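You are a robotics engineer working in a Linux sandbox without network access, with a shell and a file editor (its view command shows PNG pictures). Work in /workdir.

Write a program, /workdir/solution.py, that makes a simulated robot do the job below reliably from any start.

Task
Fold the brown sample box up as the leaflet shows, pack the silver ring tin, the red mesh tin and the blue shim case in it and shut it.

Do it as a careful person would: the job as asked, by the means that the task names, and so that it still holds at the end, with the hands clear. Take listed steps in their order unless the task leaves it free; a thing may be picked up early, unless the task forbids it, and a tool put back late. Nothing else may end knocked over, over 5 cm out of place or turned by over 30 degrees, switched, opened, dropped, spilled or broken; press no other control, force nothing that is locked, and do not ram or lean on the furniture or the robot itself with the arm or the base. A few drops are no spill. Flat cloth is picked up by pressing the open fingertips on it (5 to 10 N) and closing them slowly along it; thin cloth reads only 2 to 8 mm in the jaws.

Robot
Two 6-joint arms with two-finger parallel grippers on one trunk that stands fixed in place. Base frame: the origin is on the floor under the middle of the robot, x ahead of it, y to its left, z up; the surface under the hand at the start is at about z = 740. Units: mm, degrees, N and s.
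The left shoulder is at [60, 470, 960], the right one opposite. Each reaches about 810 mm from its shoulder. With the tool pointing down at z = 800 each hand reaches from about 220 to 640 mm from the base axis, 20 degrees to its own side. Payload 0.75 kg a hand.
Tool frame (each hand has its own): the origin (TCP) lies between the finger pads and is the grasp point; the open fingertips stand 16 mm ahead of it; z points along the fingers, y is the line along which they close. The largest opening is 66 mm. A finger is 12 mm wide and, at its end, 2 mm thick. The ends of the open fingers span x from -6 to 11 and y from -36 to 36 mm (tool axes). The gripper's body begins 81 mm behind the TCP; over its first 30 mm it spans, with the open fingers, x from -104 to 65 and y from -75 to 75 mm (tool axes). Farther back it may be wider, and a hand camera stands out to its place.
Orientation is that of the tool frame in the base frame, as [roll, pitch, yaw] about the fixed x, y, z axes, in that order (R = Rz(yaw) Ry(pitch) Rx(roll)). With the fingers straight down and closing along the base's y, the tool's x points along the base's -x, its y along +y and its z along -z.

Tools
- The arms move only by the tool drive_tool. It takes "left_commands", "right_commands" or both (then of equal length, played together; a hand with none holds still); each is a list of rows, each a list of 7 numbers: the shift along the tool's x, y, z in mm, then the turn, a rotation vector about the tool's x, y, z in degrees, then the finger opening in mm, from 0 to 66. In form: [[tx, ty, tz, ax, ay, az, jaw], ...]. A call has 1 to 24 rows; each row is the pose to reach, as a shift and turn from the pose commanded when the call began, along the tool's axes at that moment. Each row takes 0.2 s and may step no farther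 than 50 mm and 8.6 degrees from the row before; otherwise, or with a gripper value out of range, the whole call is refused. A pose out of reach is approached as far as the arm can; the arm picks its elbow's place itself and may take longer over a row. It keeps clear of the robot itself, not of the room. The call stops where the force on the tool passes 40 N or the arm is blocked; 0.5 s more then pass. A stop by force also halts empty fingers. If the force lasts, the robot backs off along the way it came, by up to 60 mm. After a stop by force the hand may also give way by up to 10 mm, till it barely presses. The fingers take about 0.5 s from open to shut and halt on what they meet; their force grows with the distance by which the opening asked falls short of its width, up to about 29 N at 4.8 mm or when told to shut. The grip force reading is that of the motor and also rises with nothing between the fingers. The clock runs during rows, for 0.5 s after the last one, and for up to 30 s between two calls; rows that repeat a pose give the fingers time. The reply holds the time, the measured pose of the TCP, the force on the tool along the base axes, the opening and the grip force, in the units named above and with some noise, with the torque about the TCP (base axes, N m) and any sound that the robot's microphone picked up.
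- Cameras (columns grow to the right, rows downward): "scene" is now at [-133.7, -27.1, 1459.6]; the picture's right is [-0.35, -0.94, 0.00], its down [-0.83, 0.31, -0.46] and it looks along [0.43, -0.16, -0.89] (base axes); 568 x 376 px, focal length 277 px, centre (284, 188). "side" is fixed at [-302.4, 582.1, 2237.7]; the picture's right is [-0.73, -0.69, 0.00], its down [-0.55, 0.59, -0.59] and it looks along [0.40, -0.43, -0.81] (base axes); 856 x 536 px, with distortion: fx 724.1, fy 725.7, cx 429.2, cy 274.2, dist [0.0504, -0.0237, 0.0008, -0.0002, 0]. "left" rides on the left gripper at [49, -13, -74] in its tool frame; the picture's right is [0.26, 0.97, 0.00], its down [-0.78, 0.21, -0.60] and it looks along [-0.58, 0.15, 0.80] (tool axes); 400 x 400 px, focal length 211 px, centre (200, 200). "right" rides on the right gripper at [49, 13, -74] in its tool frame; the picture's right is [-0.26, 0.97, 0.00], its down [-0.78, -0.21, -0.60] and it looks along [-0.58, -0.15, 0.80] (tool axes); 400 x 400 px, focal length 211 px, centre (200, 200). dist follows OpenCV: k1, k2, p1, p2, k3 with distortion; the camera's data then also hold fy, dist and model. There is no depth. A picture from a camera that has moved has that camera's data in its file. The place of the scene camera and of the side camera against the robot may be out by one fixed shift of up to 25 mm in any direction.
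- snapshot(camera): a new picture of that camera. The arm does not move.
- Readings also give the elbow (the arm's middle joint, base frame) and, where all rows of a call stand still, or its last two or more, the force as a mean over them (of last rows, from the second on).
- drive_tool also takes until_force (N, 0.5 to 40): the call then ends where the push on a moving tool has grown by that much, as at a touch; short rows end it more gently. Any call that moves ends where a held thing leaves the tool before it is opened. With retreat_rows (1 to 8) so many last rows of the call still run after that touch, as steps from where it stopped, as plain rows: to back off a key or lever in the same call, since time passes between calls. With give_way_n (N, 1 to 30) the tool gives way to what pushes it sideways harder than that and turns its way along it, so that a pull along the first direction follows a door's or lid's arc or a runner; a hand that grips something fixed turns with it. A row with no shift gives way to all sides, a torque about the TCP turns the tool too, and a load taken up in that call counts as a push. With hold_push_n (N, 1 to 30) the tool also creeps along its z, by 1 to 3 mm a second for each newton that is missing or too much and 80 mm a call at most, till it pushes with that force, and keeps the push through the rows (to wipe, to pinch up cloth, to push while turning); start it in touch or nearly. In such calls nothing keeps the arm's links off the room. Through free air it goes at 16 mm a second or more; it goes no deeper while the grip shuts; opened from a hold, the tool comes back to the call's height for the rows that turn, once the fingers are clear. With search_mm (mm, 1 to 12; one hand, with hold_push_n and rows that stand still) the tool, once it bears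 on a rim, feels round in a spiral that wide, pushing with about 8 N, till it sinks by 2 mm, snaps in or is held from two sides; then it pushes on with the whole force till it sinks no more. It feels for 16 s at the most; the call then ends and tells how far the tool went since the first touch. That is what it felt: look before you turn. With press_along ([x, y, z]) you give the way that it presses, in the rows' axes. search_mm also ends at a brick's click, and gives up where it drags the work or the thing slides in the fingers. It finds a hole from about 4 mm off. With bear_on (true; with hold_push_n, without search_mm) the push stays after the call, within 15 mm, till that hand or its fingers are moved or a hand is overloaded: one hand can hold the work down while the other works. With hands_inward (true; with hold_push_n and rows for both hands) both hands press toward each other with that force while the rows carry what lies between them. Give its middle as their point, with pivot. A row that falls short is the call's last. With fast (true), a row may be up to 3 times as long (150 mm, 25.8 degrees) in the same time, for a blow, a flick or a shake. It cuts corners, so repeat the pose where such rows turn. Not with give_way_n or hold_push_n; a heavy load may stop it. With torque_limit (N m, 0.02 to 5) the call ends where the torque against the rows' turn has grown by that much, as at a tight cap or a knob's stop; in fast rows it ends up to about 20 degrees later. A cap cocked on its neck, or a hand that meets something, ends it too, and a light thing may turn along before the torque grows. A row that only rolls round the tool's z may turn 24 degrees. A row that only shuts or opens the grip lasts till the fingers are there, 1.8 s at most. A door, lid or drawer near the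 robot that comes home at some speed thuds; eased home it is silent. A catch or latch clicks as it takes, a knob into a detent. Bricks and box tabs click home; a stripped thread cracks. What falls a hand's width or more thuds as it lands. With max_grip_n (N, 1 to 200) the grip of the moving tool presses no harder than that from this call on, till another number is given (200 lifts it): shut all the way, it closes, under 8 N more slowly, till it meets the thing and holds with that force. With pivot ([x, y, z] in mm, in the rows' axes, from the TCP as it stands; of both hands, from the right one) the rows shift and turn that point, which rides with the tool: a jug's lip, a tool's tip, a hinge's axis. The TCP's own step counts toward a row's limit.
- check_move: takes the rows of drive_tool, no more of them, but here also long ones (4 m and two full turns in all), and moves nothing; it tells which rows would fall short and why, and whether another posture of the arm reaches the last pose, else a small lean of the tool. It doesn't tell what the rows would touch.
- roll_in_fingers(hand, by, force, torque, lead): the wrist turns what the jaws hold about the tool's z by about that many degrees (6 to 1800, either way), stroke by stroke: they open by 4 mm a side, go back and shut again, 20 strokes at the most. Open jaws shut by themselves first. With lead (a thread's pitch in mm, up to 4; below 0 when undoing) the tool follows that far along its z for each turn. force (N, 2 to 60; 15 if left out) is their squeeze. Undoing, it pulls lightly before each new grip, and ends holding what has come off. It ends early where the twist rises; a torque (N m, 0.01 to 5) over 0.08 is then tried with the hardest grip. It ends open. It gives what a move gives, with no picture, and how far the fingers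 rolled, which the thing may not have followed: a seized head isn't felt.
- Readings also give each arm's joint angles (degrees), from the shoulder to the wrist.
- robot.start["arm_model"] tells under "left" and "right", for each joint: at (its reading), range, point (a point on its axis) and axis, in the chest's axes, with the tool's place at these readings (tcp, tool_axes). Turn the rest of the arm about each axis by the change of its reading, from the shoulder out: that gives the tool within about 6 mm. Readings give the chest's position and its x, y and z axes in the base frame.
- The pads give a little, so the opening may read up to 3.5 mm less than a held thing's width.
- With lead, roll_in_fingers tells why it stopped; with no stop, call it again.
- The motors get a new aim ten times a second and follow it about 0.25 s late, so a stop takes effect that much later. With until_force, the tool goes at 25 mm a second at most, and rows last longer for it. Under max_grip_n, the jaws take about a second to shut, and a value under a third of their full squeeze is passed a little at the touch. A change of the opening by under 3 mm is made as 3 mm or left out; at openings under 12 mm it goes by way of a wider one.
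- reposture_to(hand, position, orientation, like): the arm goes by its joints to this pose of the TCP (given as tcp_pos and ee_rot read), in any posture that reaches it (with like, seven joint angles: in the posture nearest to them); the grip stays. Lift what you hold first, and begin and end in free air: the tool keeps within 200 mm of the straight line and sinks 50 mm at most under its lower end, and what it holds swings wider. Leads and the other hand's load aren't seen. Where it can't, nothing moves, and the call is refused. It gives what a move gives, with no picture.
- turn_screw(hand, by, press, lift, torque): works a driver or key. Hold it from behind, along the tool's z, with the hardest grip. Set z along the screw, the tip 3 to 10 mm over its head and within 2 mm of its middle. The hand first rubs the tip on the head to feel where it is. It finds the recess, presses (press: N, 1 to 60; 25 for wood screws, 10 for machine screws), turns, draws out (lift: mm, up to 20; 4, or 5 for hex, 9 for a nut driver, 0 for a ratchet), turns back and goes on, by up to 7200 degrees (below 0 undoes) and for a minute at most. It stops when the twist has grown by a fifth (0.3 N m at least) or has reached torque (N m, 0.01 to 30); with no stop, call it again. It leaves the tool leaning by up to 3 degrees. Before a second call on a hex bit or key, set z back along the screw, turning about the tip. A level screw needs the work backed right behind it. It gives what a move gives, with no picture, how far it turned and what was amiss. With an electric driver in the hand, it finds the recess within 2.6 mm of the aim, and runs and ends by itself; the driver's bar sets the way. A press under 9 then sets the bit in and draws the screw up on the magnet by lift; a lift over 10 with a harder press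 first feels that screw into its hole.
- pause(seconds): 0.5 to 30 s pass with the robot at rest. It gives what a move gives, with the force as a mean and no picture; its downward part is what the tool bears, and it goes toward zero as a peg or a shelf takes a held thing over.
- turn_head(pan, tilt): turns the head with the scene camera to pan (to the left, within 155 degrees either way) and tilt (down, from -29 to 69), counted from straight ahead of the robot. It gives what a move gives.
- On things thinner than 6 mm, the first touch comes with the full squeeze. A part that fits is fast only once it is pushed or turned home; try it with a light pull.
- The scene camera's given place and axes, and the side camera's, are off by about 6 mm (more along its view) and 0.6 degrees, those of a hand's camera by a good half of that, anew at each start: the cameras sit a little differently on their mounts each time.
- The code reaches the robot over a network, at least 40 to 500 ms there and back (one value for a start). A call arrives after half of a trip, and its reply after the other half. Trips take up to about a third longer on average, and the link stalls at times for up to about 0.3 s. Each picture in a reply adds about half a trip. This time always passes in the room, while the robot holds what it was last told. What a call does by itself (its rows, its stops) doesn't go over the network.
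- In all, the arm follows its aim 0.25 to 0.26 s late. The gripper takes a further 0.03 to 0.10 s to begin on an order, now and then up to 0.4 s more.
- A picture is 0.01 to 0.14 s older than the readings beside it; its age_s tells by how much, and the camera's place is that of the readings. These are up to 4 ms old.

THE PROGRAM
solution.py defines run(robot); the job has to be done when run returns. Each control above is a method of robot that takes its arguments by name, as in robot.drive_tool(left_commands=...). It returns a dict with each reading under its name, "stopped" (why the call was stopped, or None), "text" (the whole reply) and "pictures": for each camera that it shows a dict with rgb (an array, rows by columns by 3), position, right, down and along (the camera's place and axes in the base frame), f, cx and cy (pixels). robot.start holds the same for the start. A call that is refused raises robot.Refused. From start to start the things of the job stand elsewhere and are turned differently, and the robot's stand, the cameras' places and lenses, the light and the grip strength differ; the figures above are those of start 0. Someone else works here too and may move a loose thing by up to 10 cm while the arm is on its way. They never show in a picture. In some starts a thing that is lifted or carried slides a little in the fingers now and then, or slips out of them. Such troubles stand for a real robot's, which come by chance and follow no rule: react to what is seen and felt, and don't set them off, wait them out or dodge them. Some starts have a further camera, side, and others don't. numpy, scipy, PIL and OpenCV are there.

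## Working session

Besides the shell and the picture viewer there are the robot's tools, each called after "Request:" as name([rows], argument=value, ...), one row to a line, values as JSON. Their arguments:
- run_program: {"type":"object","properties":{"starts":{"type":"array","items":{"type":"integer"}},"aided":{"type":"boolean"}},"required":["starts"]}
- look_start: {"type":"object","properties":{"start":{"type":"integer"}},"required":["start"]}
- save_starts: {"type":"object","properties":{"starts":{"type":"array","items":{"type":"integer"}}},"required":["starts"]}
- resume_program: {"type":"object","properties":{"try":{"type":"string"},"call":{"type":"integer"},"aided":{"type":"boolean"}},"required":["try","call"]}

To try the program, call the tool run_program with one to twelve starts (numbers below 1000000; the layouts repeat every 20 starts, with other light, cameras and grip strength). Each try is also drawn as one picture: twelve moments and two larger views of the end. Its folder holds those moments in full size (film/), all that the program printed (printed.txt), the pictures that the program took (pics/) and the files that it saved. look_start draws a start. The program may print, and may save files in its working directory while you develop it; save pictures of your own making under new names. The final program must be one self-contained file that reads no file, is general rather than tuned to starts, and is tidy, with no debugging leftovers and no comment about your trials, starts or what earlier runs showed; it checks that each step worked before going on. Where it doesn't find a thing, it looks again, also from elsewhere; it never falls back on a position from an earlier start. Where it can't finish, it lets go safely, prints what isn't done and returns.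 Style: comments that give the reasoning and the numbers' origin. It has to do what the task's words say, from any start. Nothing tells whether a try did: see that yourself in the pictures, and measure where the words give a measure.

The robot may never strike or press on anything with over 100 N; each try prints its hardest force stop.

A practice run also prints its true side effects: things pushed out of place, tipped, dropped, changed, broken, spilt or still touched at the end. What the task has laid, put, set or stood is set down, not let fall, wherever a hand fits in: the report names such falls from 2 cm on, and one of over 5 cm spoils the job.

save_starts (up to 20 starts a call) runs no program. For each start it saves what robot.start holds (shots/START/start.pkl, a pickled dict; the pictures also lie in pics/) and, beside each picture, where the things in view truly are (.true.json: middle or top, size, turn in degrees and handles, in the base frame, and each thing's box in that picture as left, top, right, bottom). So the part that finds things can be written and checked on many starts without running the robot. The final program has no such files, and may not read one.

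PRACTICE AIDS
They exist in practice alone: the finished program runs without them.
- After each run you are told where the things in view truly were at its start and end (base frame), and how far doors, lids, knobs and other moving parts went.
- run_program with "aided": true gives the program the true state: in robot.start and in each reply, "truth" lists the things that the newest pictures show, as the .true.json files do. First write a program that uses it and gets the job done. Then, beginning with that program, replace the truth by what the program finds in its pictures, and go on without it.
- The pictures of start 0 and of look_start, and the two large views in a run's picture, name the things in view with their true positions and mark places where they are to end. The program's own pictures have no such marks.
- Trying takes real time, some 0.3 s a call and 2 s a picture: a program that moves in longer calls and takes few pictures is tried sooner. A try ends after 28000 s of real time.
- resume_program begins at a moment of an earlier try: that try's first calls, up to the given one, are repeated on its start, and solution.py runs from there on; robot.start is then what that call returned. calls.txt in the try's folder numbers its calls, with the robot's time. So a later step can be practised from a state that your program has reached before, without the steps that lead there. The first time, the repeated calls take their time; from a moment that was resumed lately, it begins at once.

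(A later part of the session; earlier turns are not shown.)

```bash
cd /workdir && wc -l src/*.py dev/harness.py
```

```text
   94 src/10_geometry.py
  298 src/20_arm.py
  142 src/30_box.py
  220 src/40_vision.py
   90 src/50_items.py
  144 src/60_job.py
  181 src/62_items.py
   85 src/64_hold.py
  282 src/66_fold.py
  167 src/68_lid.py
   79 dev/harness.py
 1782 total
```

```bash
cd /workdir && cat src/10_geometry.py src/20_arm.py
```

```text
import re
import sys
from functools import partial
from itertools import product

import cv2
import numpy as np
from scipy.ndimage import map_coordinates
from scipy.spatial import cKDTree
from scipy.spatial.transform import Rotation


class Trouble(Exception):
    """A step could not be done or did not take."""


class Stopped(Trouble):
    """The robot ended a move early."""


# ---------------------------------------------------------------- geometry

def vec(*values):
    return np.array(values, float)


X, Y, Z = np.eye(3)
NO_FORCE = np.zeros(3)


def unit(v):
    return v / np.linalg.norm(v, axis=-1, keepdims=True)


def cos(degrees):
    return np.cos(np.radians(degrees))


def sin(degrees):
    return np.sin(np.radians(degrees))


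def wrap(angle, period=360.0):
    return (angle + period / 2) % period - period / 2


def turn(axis, degrees):
    """Rotation matrix about a unit axis."""
    x, y, z = axis
    k = np.array([[0, -z, y], [z, 0, -x], [-y, x, 0]])
    return np.eye(3) + sin(degrees) * k + (1 - cos(degrees)) * k @ k


def from_rotvec(degrees):
    return Rotation.from_rotvec(degrees, degrees=True).as_matrix()


def to_rotvec(matrix):
    return Rotation.from_matrix(matrix).as_rotvec(degrees=True)


def heading(v):
    return np.degrees(np.arctan2(v[1], v[0]))


def level(direction):
    """Horizontal unit vector with this heading."""
    return vec(cos(direction), sin(direction), 0)


def tool(yaw, lean=0.0, toward=0.0):
    """Fingers down, the camera looking along heading `yaw`; then the wrist is
    leant over by `lean` toward the heading `toward`."""
    return turn(level(toward + 90), lean) @ turn(Z, yaw) @ np.diag([-1.0, 1.0, -1.0])


def fork_axes(along, across):
    """Tool axes with the fingers pointing `along` and closing as nearly as may be `across`."""
    x = unit(np.cross(across, along))
    return np.stack([x, np.cross(along, x), along], 1)


def gauss_newton(residuals, start, rounds, weights=None):
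    """Small least-squares solver; also gives the information matrix."""
    x = np.array(start, float)
    for _ in range(rounds):
        error = residuals(x)
        slope = np.array([(residuals(x + 1e-3 * d) - error) / 1e-3 for d in np.eye(len(x))]).T
        w = np.ones(len(error)) if weights is None else weights(error)
        information = slope.T @ (slope * w[:, None])
        x -= np.linalg.solve(information, slope.T @ (w * error))
    return x, information


# ---------------------------------------------------------------- the arms

# Link lengths and the upper arm's crank angle, from the robot's arm model.
UPPER_ARM, FOREARM, HAND, CRANK = 305.9, 300.0, 199.8, 11.31
TIP = 16.0          # the fingertips stand this far ahead of the TCP
TIP_X = 3.5         # middle of the 10 mm wide fingertip, along the tool's x
OPEN = 66.0
# The joints are springs with friction. Stiffness (N m/rad), the lag that
# friction causes (degrees) and the sag (degrees per N m of weight) were
# identified from commanded against read joint angles.
STIFFNESS = vec(75, 265, 227, 78, 37, 10.4)
FRICTION_LAG = vec(0.24, 0.62, 0.46, 0.1, 0.08, 0.21)
SAG = vec(0, 0.147, 0.157, 0.3, 0.3, 0)


class Pose:
    """Where a hand is to be: TCP, axes, finger opening and the force it is to exert."""

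    def __init__(self, p, axes, jaw=OPEN, force=NO_FORCE):
        self.p, self.axes, self.jaw, self.force = np.array(p, float), axes, jaw, force

    def but(self, shift=NO_FORCE, jaw=None, force=None):
        return Pose(self.p + shift, self.axes, self.jaw if jaw is None else jaw,
                    self.force if force is None else force)

    def at_height(self, z):
        return self.but(Z * (z - self.p[2]), force=NO_FORCE)

    def tip(self, finger=0):
        return self.p + self.axes @ vec(TIP_X, finger * self.jaw / 2, TIP)


def tip_at(point, axes, jaw=OPEN, finger=0, force=NO_FORCE):
    """Pose that puts a fingertip (+1 or -1 along the tool's y; 0: midway) on a point."""
    return Pose(point - axes @ vec(TIP_X, finger * jaw / 2, TIP), axes, jaw, force)


class Arm:
    """Kinematics, calibration and command bookkeeping of one arm."""

    def __init__(self, name):
        self.name = name
        self.side = 1 if name == "left" else -1
        self.shoulder = vec(60, 470 * self.side, 960)
        self.offset = np.zeros(6)       # true minus read joint angles
        self.mount = np.zeros(6)        # the camera's shift and turn on its mount
        self.going = np.zeros(6)        # which way each joint last moved
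        self.trim = np.zeros(6)         # correction learnt from the readings
        self.aim = self.joints = self.commanded = self.read = self.opening = None

    def forward(self, q):
        """TCP, tool axes and each joint's (point, axis)."""
        waist = turn(Z, q[0])
        elbow = self.shoulder + UPPER_ARM * waist @ vec(sin(q[1] + CRANK), 0, cos(q[1] + CRANK))
        fore = waist @ turn(Y, q[1] + q[2] - 90)
        wrist = elbow + FOREARM * fore[:, 0]
        rolled = fore @ turn(X, q[3])
        hand = rolled @ turn(Y, q[4]) @ turn(X, q[5])
        axes = np.stack([-hand[:, 2], hand[:, 1], hand[:, 0]], 1)
        links = [(self.shoulder, Z), (self.shoulder, waist[:, 1]), (elbow, waist[:, 1]),
                 (wrist, fore[:, 0]), (wrist, rolled[:, 1]), (wrist, hand[:, 0])]
        return wrist + HAND * axes[:, 2], axes, links

    def inverse(self, p, axes):
        w = p - HAND * axes[:, 2] - self.shoulder
        d = min(np.linalg.norm(w), UPPER_ARM + FOREARM - 1e-6)
        rise = np.degrees(np.arctan2(w[2], np.hypot(w[0], w[1])))
        upper, lower = (np.degrees(np.arccos((a * a + d * d - b * b) / (2 * a * d)))
                        for a, b in ((UPPER_ARM, FOREARM), (FOREARM, UPPER_ARM)))
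        shoulder, slope = 90 - rise - upper - CRANK, lower - rise
        fore = turn(Z, heading(w)) @ turn(Y, slope)
        z = fore.T @ axes[:, 2]
        roll, pitch = heading([-z[2], z[1]]), np.degrees(np.arccos(np.clip(z[0], -1, 1)))
        x = (fore @ turn(X, roll) @ turn(Y, pitch)).T @ axes[:, 0]
        return vec(heading(w), shoulder, slope + 90 - shoulder, roll, pitch, heading([-x[2], x[1]]))

    def bulk(self, pose):
        """Points over the hand and the forearm."""
        links = self.forward(self.inverse(pose.p, pose.axes))[2]
        middle = np.linspace(links[2][0], links[3][0], 10)
        return np.vstack([hand_points(pose)] + [middle + 32 * side for side in (X, -X, Y, -Y, Z, -Z)])

    def weight_torque(self, q):
        """Torque of the links' weight on each joint (N m)."""
        _, axes, links = self.forward(q)
        elbow, wrist = links[2][0], links[3][0]
        masses = ((self.shoulder + 0.7 * (elbow - self.shoulder), 0.8, 2),
                  (elbow + 0.55 * (wrist - elbow), 0.73, 3), (wrist + 120 * axes[:, 2], 0.85, 6))
        torque = np.zeros(6)
        for centre, kg, borne_by in masses:
            for j, (point, axis) in enumerate(links[:borne_by]):
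                lever = (centre - point) / 1000
                torque[j] += 9.81 * kg * (lever[0] * axis[1] - lever[1] * axis[0])
        return torque

    def reading_for(self, pose):
        """The joint readings at which the hand truly has this pose."""
        return self.inverse(pose.p, pose.axes) - self.offset

    def spare(self, pose):
        """Degrees left to the nearest joint limit, stretched elbow or straight wrist."""
        q = self.reading_for(pose)
        return min(68 - q[1], q[2] - 36, 172 - q[2], 150 - abs(q[3]), q[4] - 8, 122 - q[4], 168 - abs(q[5]))

    def true_pose(self, read=None, offset=None):
        read = self.read if read is None else read
        offset = self.offset if offset is None else offset
        p, axes, _ = self.forward(read + offset)
        return Pose(p, axes, self.opening)

    def command_for(self, pose):
        """Next command: leads the aim by the sag, the friction's lag and the spring
        travel that the wanted force needs."""
        q = self.reading_for(pose)
        self.going = np.clip(self.going + (q - self.joints) / 0.15, -1, 1)
        self.trim = self.trim * np.exp(-np.abs(q - self.joints).max() / 12)
        self.joints = q
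        tip = pose.tip()
        push = [np.cross(axis, tip - point) @ pose.force / 1000 for point, axis in self.forward(q)[2]]
        lead = -SAG * self.weight_torque(q) + FRICTION_LAG * self.going + np.degrees(push / STIFFNESS)
        return self.forward(q + lead + self.trim)[:2]

    def between(self, start, end, step):
        """Evenly spaced poses on the straight way to `end`, within the limits of a row."""
        spin = to_rotvec(start.axes.T @ end.axes)
        swing = np.abs(self.reading_for(end) - self.reading_for(start)).max()
        count = 1 + int(max(np.linalg.norm(end.p - start.p) / step, np.linalg.norm(spin) / 6.5, swing / 12,
                            np.linalg.norm(end.force - start.force) / 3))
        return [Pose(start.p + (end.p - start.p) * f, start.axes @ from_rotvec(spin * f), end.jaw,
                     start.force + (end.force - start.force) * f) for f in np.arange(1, count + 1) / count]

    def swing(self, start, end):
        """Poses along the way by the joints, which never winds the wrist the wrong way round."""
        a, b = (self.inverse(pose.p, pose.axes) for pose in (start, end))
        count = 1 + int(max(np.abs(b - a).max() / 5, np.linalg.norm(end.p - start.p) / 30))
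        return [Pose(*self.forward(a + (b - a) * f)[:2], end.jaw) for f in np.arange(1, count + 1) / count]

    def camera(self, pose=None, mount=None):
        """The hand camera for a true tool pose; its nominal mount is the task's."""
        pose = self.true_pose() if pose is None else pose
        mount = self.mount if mount is None else mount
        s = self.side
        axes = np.array([[0.2562 * s, -0.7757, -0.5769], [0.9666, 0.2056 * s, 0.1526 * s], [0, -0.5968, 0.8024]])
        return Camera(pose.p + pose.axes @ (vec(48.7, -12.8 * s, -73.8) + mount[:3]),
                      pose.axes @ from_rotvec(mount[3:]) @ axes)


def finger_points(pose, fingers=(1, -1)):
    """Points along the four edges of the tapering fingers, which toe in by 5 degrees."""
    back = np.r_[0:40:2.0, 40:85:8.0]
    edges = [np.stack([x + flare * back, s * (pose.jaw / 2 + y + taper * back), TIP - back], 1)
             for s in fingers for x, flare in ((-1.6, -0.34), (8.5, 0.2)) for y, taper in ((0, 0.09), (2, 0.38))]
    return pose.p + np.vstack(edges) @ pose.axes.T


# Rail, the bracket on one side of it, the camera on the other, and the wrist (tool axes).
BODY = np.vstack([np.stack(np.meshgrid(*[np.linspace(a, b, 2 + int((b - a) / 18)) for a, b in block]), -1).reshape(-1, 3)
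                  for block in (((-35, 30), (-75, 75), (-115, -81)), ((-104, -35), (-25, 25), (-135, -81)),
                                ((35, 65), (-28, 28), (-100, -70)), ((-35, 35), (-35, 35), (-225, -115)))])


def hand_points(pose):
    return np.vstack([finger_points(pose), pose.p + BODY @ pose.axes.T])


def gap(points, others):
    return cKDTree(points).query(others)[0].min()


def room_margin(arm, pose):
    """How far the hand and forearm keep off the robot's own overhanging base plate, the
    higher cart at the bench's left end, the wall, and the corner where the leaflet leans."""
    x, y, z = arm.bulk(pose).T
    plate = np.maximum(x - 178, z - 845)
    cart = np.max([243 - y, z - 815, 285 - x], 0)
    foot = x - 0.3 * (z - TABLE)
    leaflet = np.max([y + 290, 0.9 * (y + 540 - 0.5 * foot), 405 - foot, z - 1005], 0)
    return np.min([plate, cart, leaflet, 740 - x])


def clear_of_room(arm, pose, margin):
    return room_margin(arm, pose) > margin


class Rig:
    """Both arms on the robot: turns true poses into drive_tool rows."""

    def __init__(self, robot):
        self.robot = robot
        self.left, self.right = self.arms = Arm("left"), Arm("right")
        self.clicks = 0
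        self.take(robot.start)
        for arm in self.arms:
            self.restart(arm)

    def take(self, reply):
        self.reply = reply
        self.clicks += (reply.get("heard") or "").count("click")
        for arm in self.arms:
            axes = Rotation.from_euler("xyz", reply[arm.name + "_ee_rot"], degrees=True).as_matrix()
            arm.read = arm.inverse(vec(*reply[arm.name + "_tcp_pos"]), axes)
            arm.opening = reply[arm.name + "_opening"]

    def restart(self, arm):
        """After a stop both arms go slack where they are: each is then commanded to its
        measured pose, plus the lead that keeps it from sagging."""
        jaw = arm.opening if arm.aim is None else arm.aim.jaw
        arm.aim = arm.true_pose().but(jaw=min(jaw, OPEN))
        arm.joints, arm.commanded = arm.read, arm.forward(arm.read - SAG * arm.weight_torque(arm.read))[:2]

    def pin(self, arm, pose):
        """Go to a pose given outright, so that the commanded pose is known exactly."""
        p, axes = arm.command_for(pose)
        self.take(self.robot.reposture_to(
            hand=arm.name, position=p.tolist(),
            orientation=Rotation.from_matrix(axes).as_euler("xyz", degrees=True).tolist()))
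        arm.aim, arm.commanded = pose.but(jaw=arm.aim.jaw), (p, axes)

    def play(self, paths, resumes=5, **options):
        """Play one pose a row, for one or both arms. The robot also stops when card that it
        took to be held slides between the fingers; up to `resumes` times the move then goes on."""
        for arm, path in paths.items():
            if min(map(arm.spare, path)) < -4:
                raise Trouble(f"a pose is out of the {arm.name} arm's reach")
        length = max(map(len, paths.values()))
        paths = {arm: path + path[-1:] * (length - len(path)) for arm, path in paths.items()}
        for first in range(0, length, 24):
            rows = {arm.name + "_commands": self.rows(arm, path[first:first + 24]) for arm, path in paths.items()}
            self.take(self.robot.drive_tool(**rows, **options))
            if self.reply["stopped"]:
                waiting = {arm: arm.aim for arm in self.arms if arm not in paths}
                for arm in self.arms:
                    self.restart(arm)
                slid = re.search(r"row (\d+).*left the tool", self.reply["stopped"])
                if not (slid and resumes):
                    raise Stopped(self.reply["stopped"])
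                for arm, pose in waiting.items():
                    self.move(arm, pose)
                k = min(first + int(slid[1]), length) - 1
                return self.play({arm: arm.between(arm.aim, path[k], 10) + path[k + 1:] for arm, path in paths.items()},
                                 resumes - 1, **options)

    @staticmethod
    def rows(arm, path):
        rows, (p0, axes0) = [], arm.commanded
        for arm.aim in path:
            p, axes = arm.commanded = arm.command_for(arm.aim)
            rows.append([*(axes0.T @ (p - p0)).tolist(), *to_rotvec(axes0.T @ axes).tolist(),
                         float(np.clip(arm.aim.jaw, 0, OPEN))])
        return rows

    @staticmethod
    def line(arm, poses, step, start=None):
        path, last = [], start or arm.aim
        for pose in poses:
            path += arm.between(last, pose, step)
            last = pose
        return path

    def move(self, arm, *poses, step=25.0, **options):
        """Straight moves through these poses, `step` mm a row."""
        self.play({arm: self.line(arm, poses, step)}, **options)

    def settle(self, arm, tolerance=1.2):
        """In free air: correct the command if the readings show the hand off its aim. A joint
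        that fell short is led farther; one that ran past is turned round against its friction."""
        for _ in range(2):
            if np.linalg.norm(arm.true_pose().tip() - arm.aim.but(jaw=arm.opening).tip()) < tolerance:
                return
            error = arm.joints - arm.read
            error[np.abs(error) < 0.1] = 0
            arm.trim = arm.trim + np.where(error * arm.going > 0, 0.7 * error, 0) * (1, 1, 1, 0.4, 1, 0.4)
            arm.going = np.where(error != 0, np.sign(error), arm.going)
            self.play({arm: [arm.aim] * 2})

    def home_in(self, arm, tolerance=1.5):
        """Against a springy load: lead the joints by what they fall short of their aim."""
        for _ in range(2):
            if np.linalg.norm(arm.true_pose().tip() - arm.aim.but(jaw=arm.opening).tip()) < tolerance:
                return
            arm.trim = arm.trim + np.clip(0.8 * (arm.joints - arm.read), -1, 1) * (1, 1, 1, 0.4, 1, 0)
            self.play({arm: [arm.aim] * 2})

    def pause(self, seconds):
        self.take(self.robot.pause(seconds=seconds))

    def picture(self, arm):
        shot = self.robot.snapshot(camera=arm.name)["pictures"][arm.name]
        camera = arm.camera()
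        camera.lens = shot["f"], shot["cx"], shot["cy"]
        return Picture(shot["rgb"], camera)

    def overview(self):
        shot = self.robot.snapshot(camera="scene")["pictures"]["scene"]
        axes = np.stack([shot["right"], shot["down"], shot["along"]], 1)
        return Picture(shot["rgb"], Camera(vec(*shot["position"]), axes, (shot["f"], shot["cx"], shot["cy"])))
```

```bash
cd /workdir && cat src/30_box.py src/40_vision.py
```

```text
# ---------------------------------------------------------------- the box

CARD = 3.0
TABLE = 740.0


def across(half):
    """Whole outline of a panel that is symmetric about the box's long axis."""
    return half + [(u, -v) for u, v in reversed(half)]


def die_line():
    """The flat blank: u runs from the base's middle toward the lid, v to the left (mm,
    measured in rectified pictures). name: (parent, a point of the hinge, the way the
    panel leaves it, outline)."""
    panels = {
        "base": (None, (0, 0), (1, 0), across([(69.2, 91.5), (-69, 91.5)])),
        "front": ("base", (-69, 0), (-1, 0), across([(-69, 92.7), (-112, 92.7)])),
        "top": ("front", (-112, 0), (-1, 0), across([(-112, 88.7), (-118.7, 88.3)])),
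        "inner": ("top", (-118.7, 0), (-1, 0),
                  across([(-118.7, 88.3), (-159, 85.6), (-159, 67), (-162, 65), (-162, 35), (-159, 33)])),
        "back": ("base", (69.2, 0), (1, 0), across([(112.3, 91), (69.2, 91)])),
        "lid": ("back", (112.3, 0), (1, 0), across([(240.1, 86.8), (112.3, 86.8)])),
        "flap": ("lid", (240.1, 0), (1, 0), across([(275.1, 70.3), (240.1, 82.5)]))}
    for name, s in (("left", 1), ("right", -1)):
        for part, parent, hinge, way, outline in (
                ("side", "base", (0, 91.5), (0, 1), [(65.7, 91.5), (65.7, 134.2), (-65.7, 134.2), (-65.7, 91.5)]),
                ("front ear", f"{name} side", (-65.7, 113.5), (-1, 0),
                 [(-65.7, 95), (-65.7, 132.3), (-100.8, 132.3), (-120.8, 122.3), (-120.8, 95)]),
                ("back ear", f"{name} side", (65.7, 113.5), (1, 0),
                 [(116.5, 94.5), (116.5, 122.5), (97, 132.3), (65.7, 132.3), (65.7, 94.5)]),
                ("wing", "lid", (185, 87), (0, 1),
                 [(233.2, 87), (220.4, 121.7), (157.9, 121.7), (142.1, 113.6), (130.5, 105.4),
                  (123.1, 97.1), (119.8, 87)])):
            panels[f"{name} {part}"] = (parent, (hinge[0], hinge[1] * s), (way[0], way[1] * s),
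                                        [(u, v * s) for u, v in outline[::s]])
    return {name: Panel(*data) for name, data in panels.items()}


class Panel:
    """One stiff panel, in flat coordinates on the card's middle plane."""

    def __init__(self, parent, hinge, way, outline):
        self.parent, self.hinge, self.way = parent, vec(*hinge, 0), vec(*way, 0)
        self.axis = np.cross(self.way, Z)       # a positive turn lifts the panel
        self.corners = np.array([(u, v, 0.0) for u, v in outline])
        self.width = ((self.corners - self.hinge) @ self.way).max()
        points, tangents = [], []
        for a, b in zip(self.corners, np.roll(self.corners, -1, 0)):
            length = np.linalg.norm(b - a)
            if length > 8:
                places = np.linspace(3, length - 3, 1 + int((length - 6) / 5))
                points += [a + (b - a) * d / length for d in places]
                tangents += [(b - a) / length] * len(places)
        self.rim, self.tangent = np.array(points), np.array(tangents)
        self.outward = np.cross(self.tangent, Z)
        low, high = self.corners.min(0), self.corners.max(0)
        inside = [(u, v, 0) for u in np.arange(low[0], high[0], 7) for v in np.arange(low[1], high[1], 7)
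                  if cv2.pointPolygonTest(np.float32(outline), (u, v), False) > 0]
        self.grid = np.array([*inside, *self.rim, *self.corners])


PANELS = die_line()


class Box:
    """The box as it is believed to be: its base's place on the table and each crease's angle."""

    def __init__(self, x, y, yaw, angles=None):
        self.place = vec(x, y, yaw)
        self.angles = dict.fromkeys(PANELS, 0.0) if angles is None else dict(angles)

    def but(self, place=None, **angles):
        return Box(*(self.place if place is None else place), {**self.angles, **angles})

    def folding(self, angles, step=7.0):
        """The box at even steps on the way to these crease angles."""
        count = 1 + int(max(abs(angle - self.angles[name]) for name, angle in angles.items()) / step)
        return [self.but(**{name: self.angles[name] + (angle - self.angles[name]) * k / count
                            for name, angle in angles.items()}) for k in range(1, count + 1)]

    @property
    def yaw(self):
        return self.place[2]

    def point(self, u, v, height=0.0):
        return vec(*self.place[:2], TABLE) + turn(Z, self.yaw) @ vec(u, v, height)

    def local(self, point):
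        return (point - self.point(0, 0)) @ turn(Z, self.yaw)

    def frames(self):
        """name: (rotation, shift) that take a panel's flat coordinates into the room.
        The base's own angle is that by which it rocks up about its back edge."""
        rocked, edge = turn(Z, self.yaw) @ turn(Y, self.angles["base"]), PANELS["back"].hinge
        frames = {"base": (rocked, self.point(*edge[:2], CARD / 2) - rocked @ edge)}
        for name, panel in PANELS.items():
            if panel.parent:
                rotation, shift = frames[panel.parent]
                fold = turn(panel.axis, self.angles[name])
                frames[name] = rotation @ fold, shift + rotation @ (panel.hinge - fold @ panel.hinge)
        return frames

    def on(self, name, out, along=0.0, above=0.0):
        """A point of a panel: `out` from its hinge, `along` it, `above` its middle plane."""
        panel = PANELS[name]
        rotation, shift = self.frames()[name]
        return shift + rotation @ (panel.hinge + out * panel.way + along * np.abs(panel.axis) + above * Z)

    def way(self, name):
        return self.frames()[name][0] @ PANELS[name].way

    def normal(self, name):
        return self.frames()[name][0][:, 2]

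    def points(self, raised=False):
        """Points over all panels, or only over what stands up from the table."""
        points = np.vstack([PANELS[name].grid @ rotation.T + shift
                            for name, (rotation, shift) in self.frames().items()])
        return points[points[:, 2] > TABLE + 5] if raised else points

    def rims(self):
        """Points round each panel's middle plane, and the same with tangents, outward
        directions and normals."""
        parts = []
        for name, (rotation, shift) in self.frames().items():
            panel = PANELS[name]
            parts.append(np.stack([panel.rim @ rotation.T + shift, panel.tangent @ rotation.T,
                                   panel.outward @ rotation.T, 0 * panel.rim + rotation[:, 2]]))
        return np.concatenate(parts, 1)

    def cover(self, camera, shape):
        """Mask of the pixels that the box covers."""
        mask = np.zeros(shape, np.uint8)
        for name, (rotation, shift) in self.frames().items():
            for face in (-CARD / 2, CARD / 2):
                corners = camera.in_front((PANELS[name].corners + face * Z) @ rotation.T + shift)
                if len(corners) > 2:
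                    cv2.fillPoly(mask, [np.int32((camera.project(corners) - 0.5) * 4)], 1, shift=2)
        return mask


# ---------------------------------------------------------------- seeing

class Camera:
    """A pinhole camera; the columns of `axes` are right, down and along."""

    def __init__(self, position, axes, lens=(211.0, 200.0, 200.0)):
        self.position, self.axes, self.lens = position, axes, lens

    def depth(self, points):
        return (points - self.position) @ self.axes[:, 2]

    def project(self, points):
        p = (points - self.position) @ self.axes
        return p[..., :2] / np.maximum(p[..., 2:], 1.0) * self.lens[0] + self.lens[1:]

    def in_front(self, polygon, near=15.0):
        """The part of a polygon that lies in front of the camera."""
        kept, depth = [], self.depth(polygon) - near
        for a, b, da, db in zip(polygon, np.roll(polygon, -1, 0), depth, np.roll(depth, -1)):
            if da > 0:
                kept.append(a)
            if da * db < 0:
                kept.append(a + (b - a) * da / (da - db))
        return np.array(kept)

    def moved(self, change):
        """Shifted (mm) and turned (degrees) along the room's axes."""
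        return Camera(self.position + change[:3], from_rotvec(change[3:]) @ self.axes, self.lens)

    def normals(self, points, tangents):
        """Pixels of edge points, and the picture's unit normals to the edge there."""
        pixels = self.project(points)
        t = self.project(points + 0.1 * tangents) - pixels
        return pixels, unit(np.stack([-t[:, 1], t[:, 0]], 1) + 1e-12)


class Picture:
    """A picture with its camera and the colour measures that the searches use."""

    def __init__(self, rgb, camera):
        self.rgb, self.camera = np.asarray(rgb, np.float32), camera
        self.light = self.rgb.mean(2)
        # Card is the only large thing with much more red than blue, in sun or shade.
        self.brown = (self.rgb[..., 0] - self.rgb[..., 2]) / (3 * self.light + 30)
        # The robot and its fingers are nearly black.
        self.dark = 0.42 * np.percentile(self.light, 92)

    def plan(self, image, centre, half, pitch, height):
        """The image seen from straight above on a level plane: rows along x, columns
        along y. What the picture does not show is NaN."""
        x, y = (np.arange(-int(h / pitch), int(h / pitch) + 1) * pitch + c for c, h in zip(centre, half))
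        points = np.stack(np.broadcast_arrays(x[:, None], y[None, :], height), -1)
        return sample(image, self.camera.project(points)), x, y


def sample(image, pixels):
    return map_coordinates(image, [pixels[..., 1] - 0.5, pixels[..., 0] - 0.5], order=1, cval=np.nan)


def strongest_drop(image, pixels, normals, reach):
    """Along each normal: where the image falls most steeply, and by how much over 3 px."""
    places = np.arange(-reach - 2, reach + 2.01, 0.5)
    line = sample(image, pixels[:, None] + places[None, :, None] * normals[:, None])
    drop = np.nan_to_num(line[:, :-8] + line[:, 2:-6] - line[:, 6:-2] - line[:, 8:]) / 2
    best = drop.argmax(1)
    inner = np.clip(best, 1, drop.shape[1] - 2)
    a, b, c = (drop[np.arange(len(best)), inner + k] for k in (-1, 0, 1))
    shift = places[4:-4][inner] + 0.25 * (a - c) / np.minimum(a - 2 * b + c, -1e-6)
    return pixels + shift[:, None] * normals, np.where(best == inner, b, 0)


def cauchy(scale, priors):
    """Robust weights for edge residuals; the last `priors` residuals keep their weight."""
    def weights(error):
        w = 1 / (1 + (error / scale) ** 2)
        w[-priors:] = 1
        return w
    return weights


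def search_blank(picture, box, reach, yaws):
    """Coarse search for the box round its believed place: the best match of its
    silhouette with the brown of the picture. Gives the place and the match (1 is perfect)."""
    pitch, half = 3.0, 330.0
    brown, x, y = picture.plan(picture.brown, box.place[:2], (half + reach,) * 2, pitch, TABLE + CARD)
    light = picture.plan(picture.light, box.place[:2], (half + reach,) * 2, pitch, TABLE + CARD)[0]
    seen = np.nan_to_num(light) > picture.dark
    near = seen & (np.hypot(x[:, None] - box.place[0] - 50, y[None, :] - box.place[1]) < 260 + reach / 2)
    if near.sum() < 300:
        return box.place, 0.0
    low, high = np.percentile(brown[near], (12, 93))
    card = np.where(seen, np.clip((2 * brown - low - high) / max(high - low, 0.06) * 2, -1, 1), 0).astype(np.float32)
    size = 2 * int(half / pitch) + 1
    above = Camera(vec(0, 0, TABLE + 1e5), np.array([[0, 1, 0], [1, 0, 0], [0, 0, -1.0]]),
                   (1e5 / pitch, size / 2, size / 2))
    best = (-1.0, box.place)
    for yaw in yaws:
        inside = np.float32(box.but((0, 0, yaw)).cover(above, (size, size)))
        border = cv2.dilate(inside, np.ones((17, 17))) - inside
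        match = cv2.matchTemplate(card, inside - 1.5 * border, cv2.TM_CCORR)
        shown = cv2.matchTemplate(np.float32(seen), inside + 1.5 * border, cv2.TM_CCORR)
        match /= shown + 0.1 * inside.sum()
        i, j = np.unravel_index(match.argmax(), match.shape)
        best = max(best, (match[i, j], vec(x[i + size // 2], y[j + size // 2], yaw)), key=lambda b: b[0])
    return best[1], best[0]


class Outline:
    """The box's silhouette against the bench, as expected and as found in one picture."""

    def __init__(self, picture, camera, box, reach):
        points, tangents, outward, normal = box.rims()
        pixels, normals = camera.normals(points, tangents)
        normals *= np.sign(((camera.project(points + 0.1 * outward) - pixels) * normals).sum(1))[:, None]
        # Of the card's two faces, the one that shows farther out makes the silhouette.
        self.face = CARD / 2 * np.sign(((camera.project(points + 0.1 * normal) - pixels) * normals).sum(1))
        pixels = camera.project(points + self.face[:, None] * normal)
        cover = box.cover(camera, picture.light.shape).astype(np.float32)
        free = np.all([sample(cover, pixels + d * normals) < 0.5 for d in (2.5, 5)], 0)
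        expected = free & (camera.depth(points) > 25) & (sample(picture.light, pixels + 3 * normals) > picture.dark)
        found, drop = strongest_drop(picture.brown, pixels, normals, reach)
        self.good = expected & (drop > 0.035) & (sample(picture.light, found + 3 * normals) > picture.dark)
        self.expected, self.found, self.normals = expected, found[self.good], normals[self.good]

    def error(self, camera, box):
        points, _, _, normal = box.rims()[:, self.good]
        pixels = camera.project(points + self.face[self.good, None] * normal)
        return ((pixels - self.found) * self.normals).sum(1)


def fit_camera(picture, camera, box, reaches):
    """The camera's pose from a box that is known. Also gives the covariance of that
    pose and the number of outline points that agree with it to a pixel."""
    change, spread = np.zeros(6), vec(15, 15, 15, 4, 4, 4)
    for reach in reaches:
        outline = Outline(picture, camera.moved(change), box, reach)
        if outline.good.sum() < 20:
            return camera, None, 0
        change, information = gauss_newton(
            lambda c: np.r_[outline.error(camera.moved(c), box), c / spread], change, 3, cauchy(max(reach / 5, 0.6), 6))
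    camera = camera.moved(change)
    return camera, np.linalg.inv(information), int((np.abs(outline.error(camera, box)) < 1).sum())


def fit_place(picture, box, reaches=(12, 7, 4, 3)):
    """The box's place, and the angles of its raised panels, from one calibrated picture.
    Also gives the share of the expected outline that agrees, and that in points."""
    raised = [name for name, angle in box.angles.items() if abs(angle) > 5]
    spread = np.r_[15, 15, 5, np.full(len(raised), 2.0)]

    def changed(c):
        return box.but(box.place + c[:3], **{name: box.angles[name] + d for name, d in zip(raised, c[3:])})
    change = np.zeros(len(spread))
    for reach in reaches:
        outline = Outline(picture, picture.camera, changed(change), reach)
        if outline.good.sum() < 15:
            return box, 0.0, 0
        change, _ = gauss_newton(lambda c: np.r_[outline.error(picture.camera, changed(c)), c / spread],
                                 change, 2, cauchy(max(reach / 5, 1.0), len(spread)))
    agreeing = int((np.abs(outline.error(picture.camera, changed(change))) < 2).sum())
    return changed(change), agreeing / outline.expected.sum(), agreeing


def finger_edges(jaw):
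    """Three straight silhouette edges of each finger (tool axes; measured in the hand
    pictures), as points with tangents that keep the finger on one side."""
    points, tangents = [], []
    for a, b, places in ((vec(8.47, 0, TIP), vec(-1.57, 0, TIP), np.linspace(0.25, 0.75, 6)),
                         (vec(-1.57, 0, TIP), vec(-17.23, 4.16, -30), np.linspace(0.08, 0.9, 14)),
                         (vec(15.72, 16.89, -20), vec(8.47, 1, TIP), np.linspace(0.1, 0.92, 14))):
        for s in (1, -1):
            points += [(a + (b - a) * f + Y * jaw / 2) * (1, s, 1) for f in places]
            tangents += [s * unit(b - a) * (1, s, 1)] * len(places)
    return np.array(points), np.array(tangents)


MOUNT_SPREAD = vec(3.3, 3.3, 3.3, 0.3, 0.3, 0.3)     # a good half of 6 mm and 0.6 degrees


def fit_mount(arm, shots):
    """How the camera sits on the hand, from the fingers in (picture, opening) pairs."""
    hand, mount = Pose(np.zeros(3), np.eye(3)), np.zeros(6)
    for reach in (18, 10, 6, 3, 3):
        edges = []
        for picture, jaw in shots:
            points, tangents = finger_edges(jaw)
            pixels, normals = arm.camera(hand, mount).normals(points, tangents)
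            found, rise = strongest_drop(-picture.light, pixels, normals, reach)
            good = (rise > 25) & (sample(picture.light, found - 3 * normals) < picture.dark)
            edges.append((points[good], found[good], normals[good]))
        points, found, normals = map(np.vstack, zip(*edges))

        def residuals(m):
            return np.r_[((arm.camera(hand, m).project(points) - found) * normals).sum(1), m / MOUNT_SPREAD]
        mount, _ = gauss_newton(residuals, mount, 3, cauchy(max(reach / 4, 0.6), 6))
    if (np.abs(residuals(mount)[:-6]) < 0.7).sum() < 40:
        raise Trouble(f"the {arm.name} camera does not show its fingers clearly")
    return mount


def fit_offsets(arms, views, place):
    """Both arms' joint offsets and the blank's place, from the camera poses measured
    against the blank: (arm, joint readings, blank's place used, camera, covariance)."""
    play = np.diag(vec(0.5, 0.5, 0.5, 0.15, 0.15, 0.15) ** 2)       # backlash in the joints
    spread = np.tile(vec(2, 1.5, 1.5, 4, 4, 4), 2)
    whitening = [np.linalg.inv(np.linalg.cholesky(view[4] + play)) for view in views]

    def residuals(x):
        errors = []
        for (arm, read, used, camera, _), white in zip(views, whitening):
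            model = arm.camera(arm.true_pose(read, x[:12].reshape(2, 6)[arms.index(arm)]))
            back = turn(Z, used[2] - x[14])
            position = back @ (model.position - vec(*x[12:14], 0)) + vec(*used[:2], 0)
            errors.append(white @ np.r_[position - camera.position, to_rotvec(back @ model.axes @ camera.axes.T)])
        return np.r_[np.concatenate(errors), x[:12] / spread, (x[12:] - place) / (25, 25, 5)]
    x, _ = gauss_newton(residuals, np.r_[arms[0].offset, arms[1].offset, place], 4, cauchy(3.0, 15))
    arms[0].offset, arms[1].offset = x[:6], x[6:12]
    return x[12:], np.abs(residuals(x)[:-15]).reshape(-1, 6).max(1)
```

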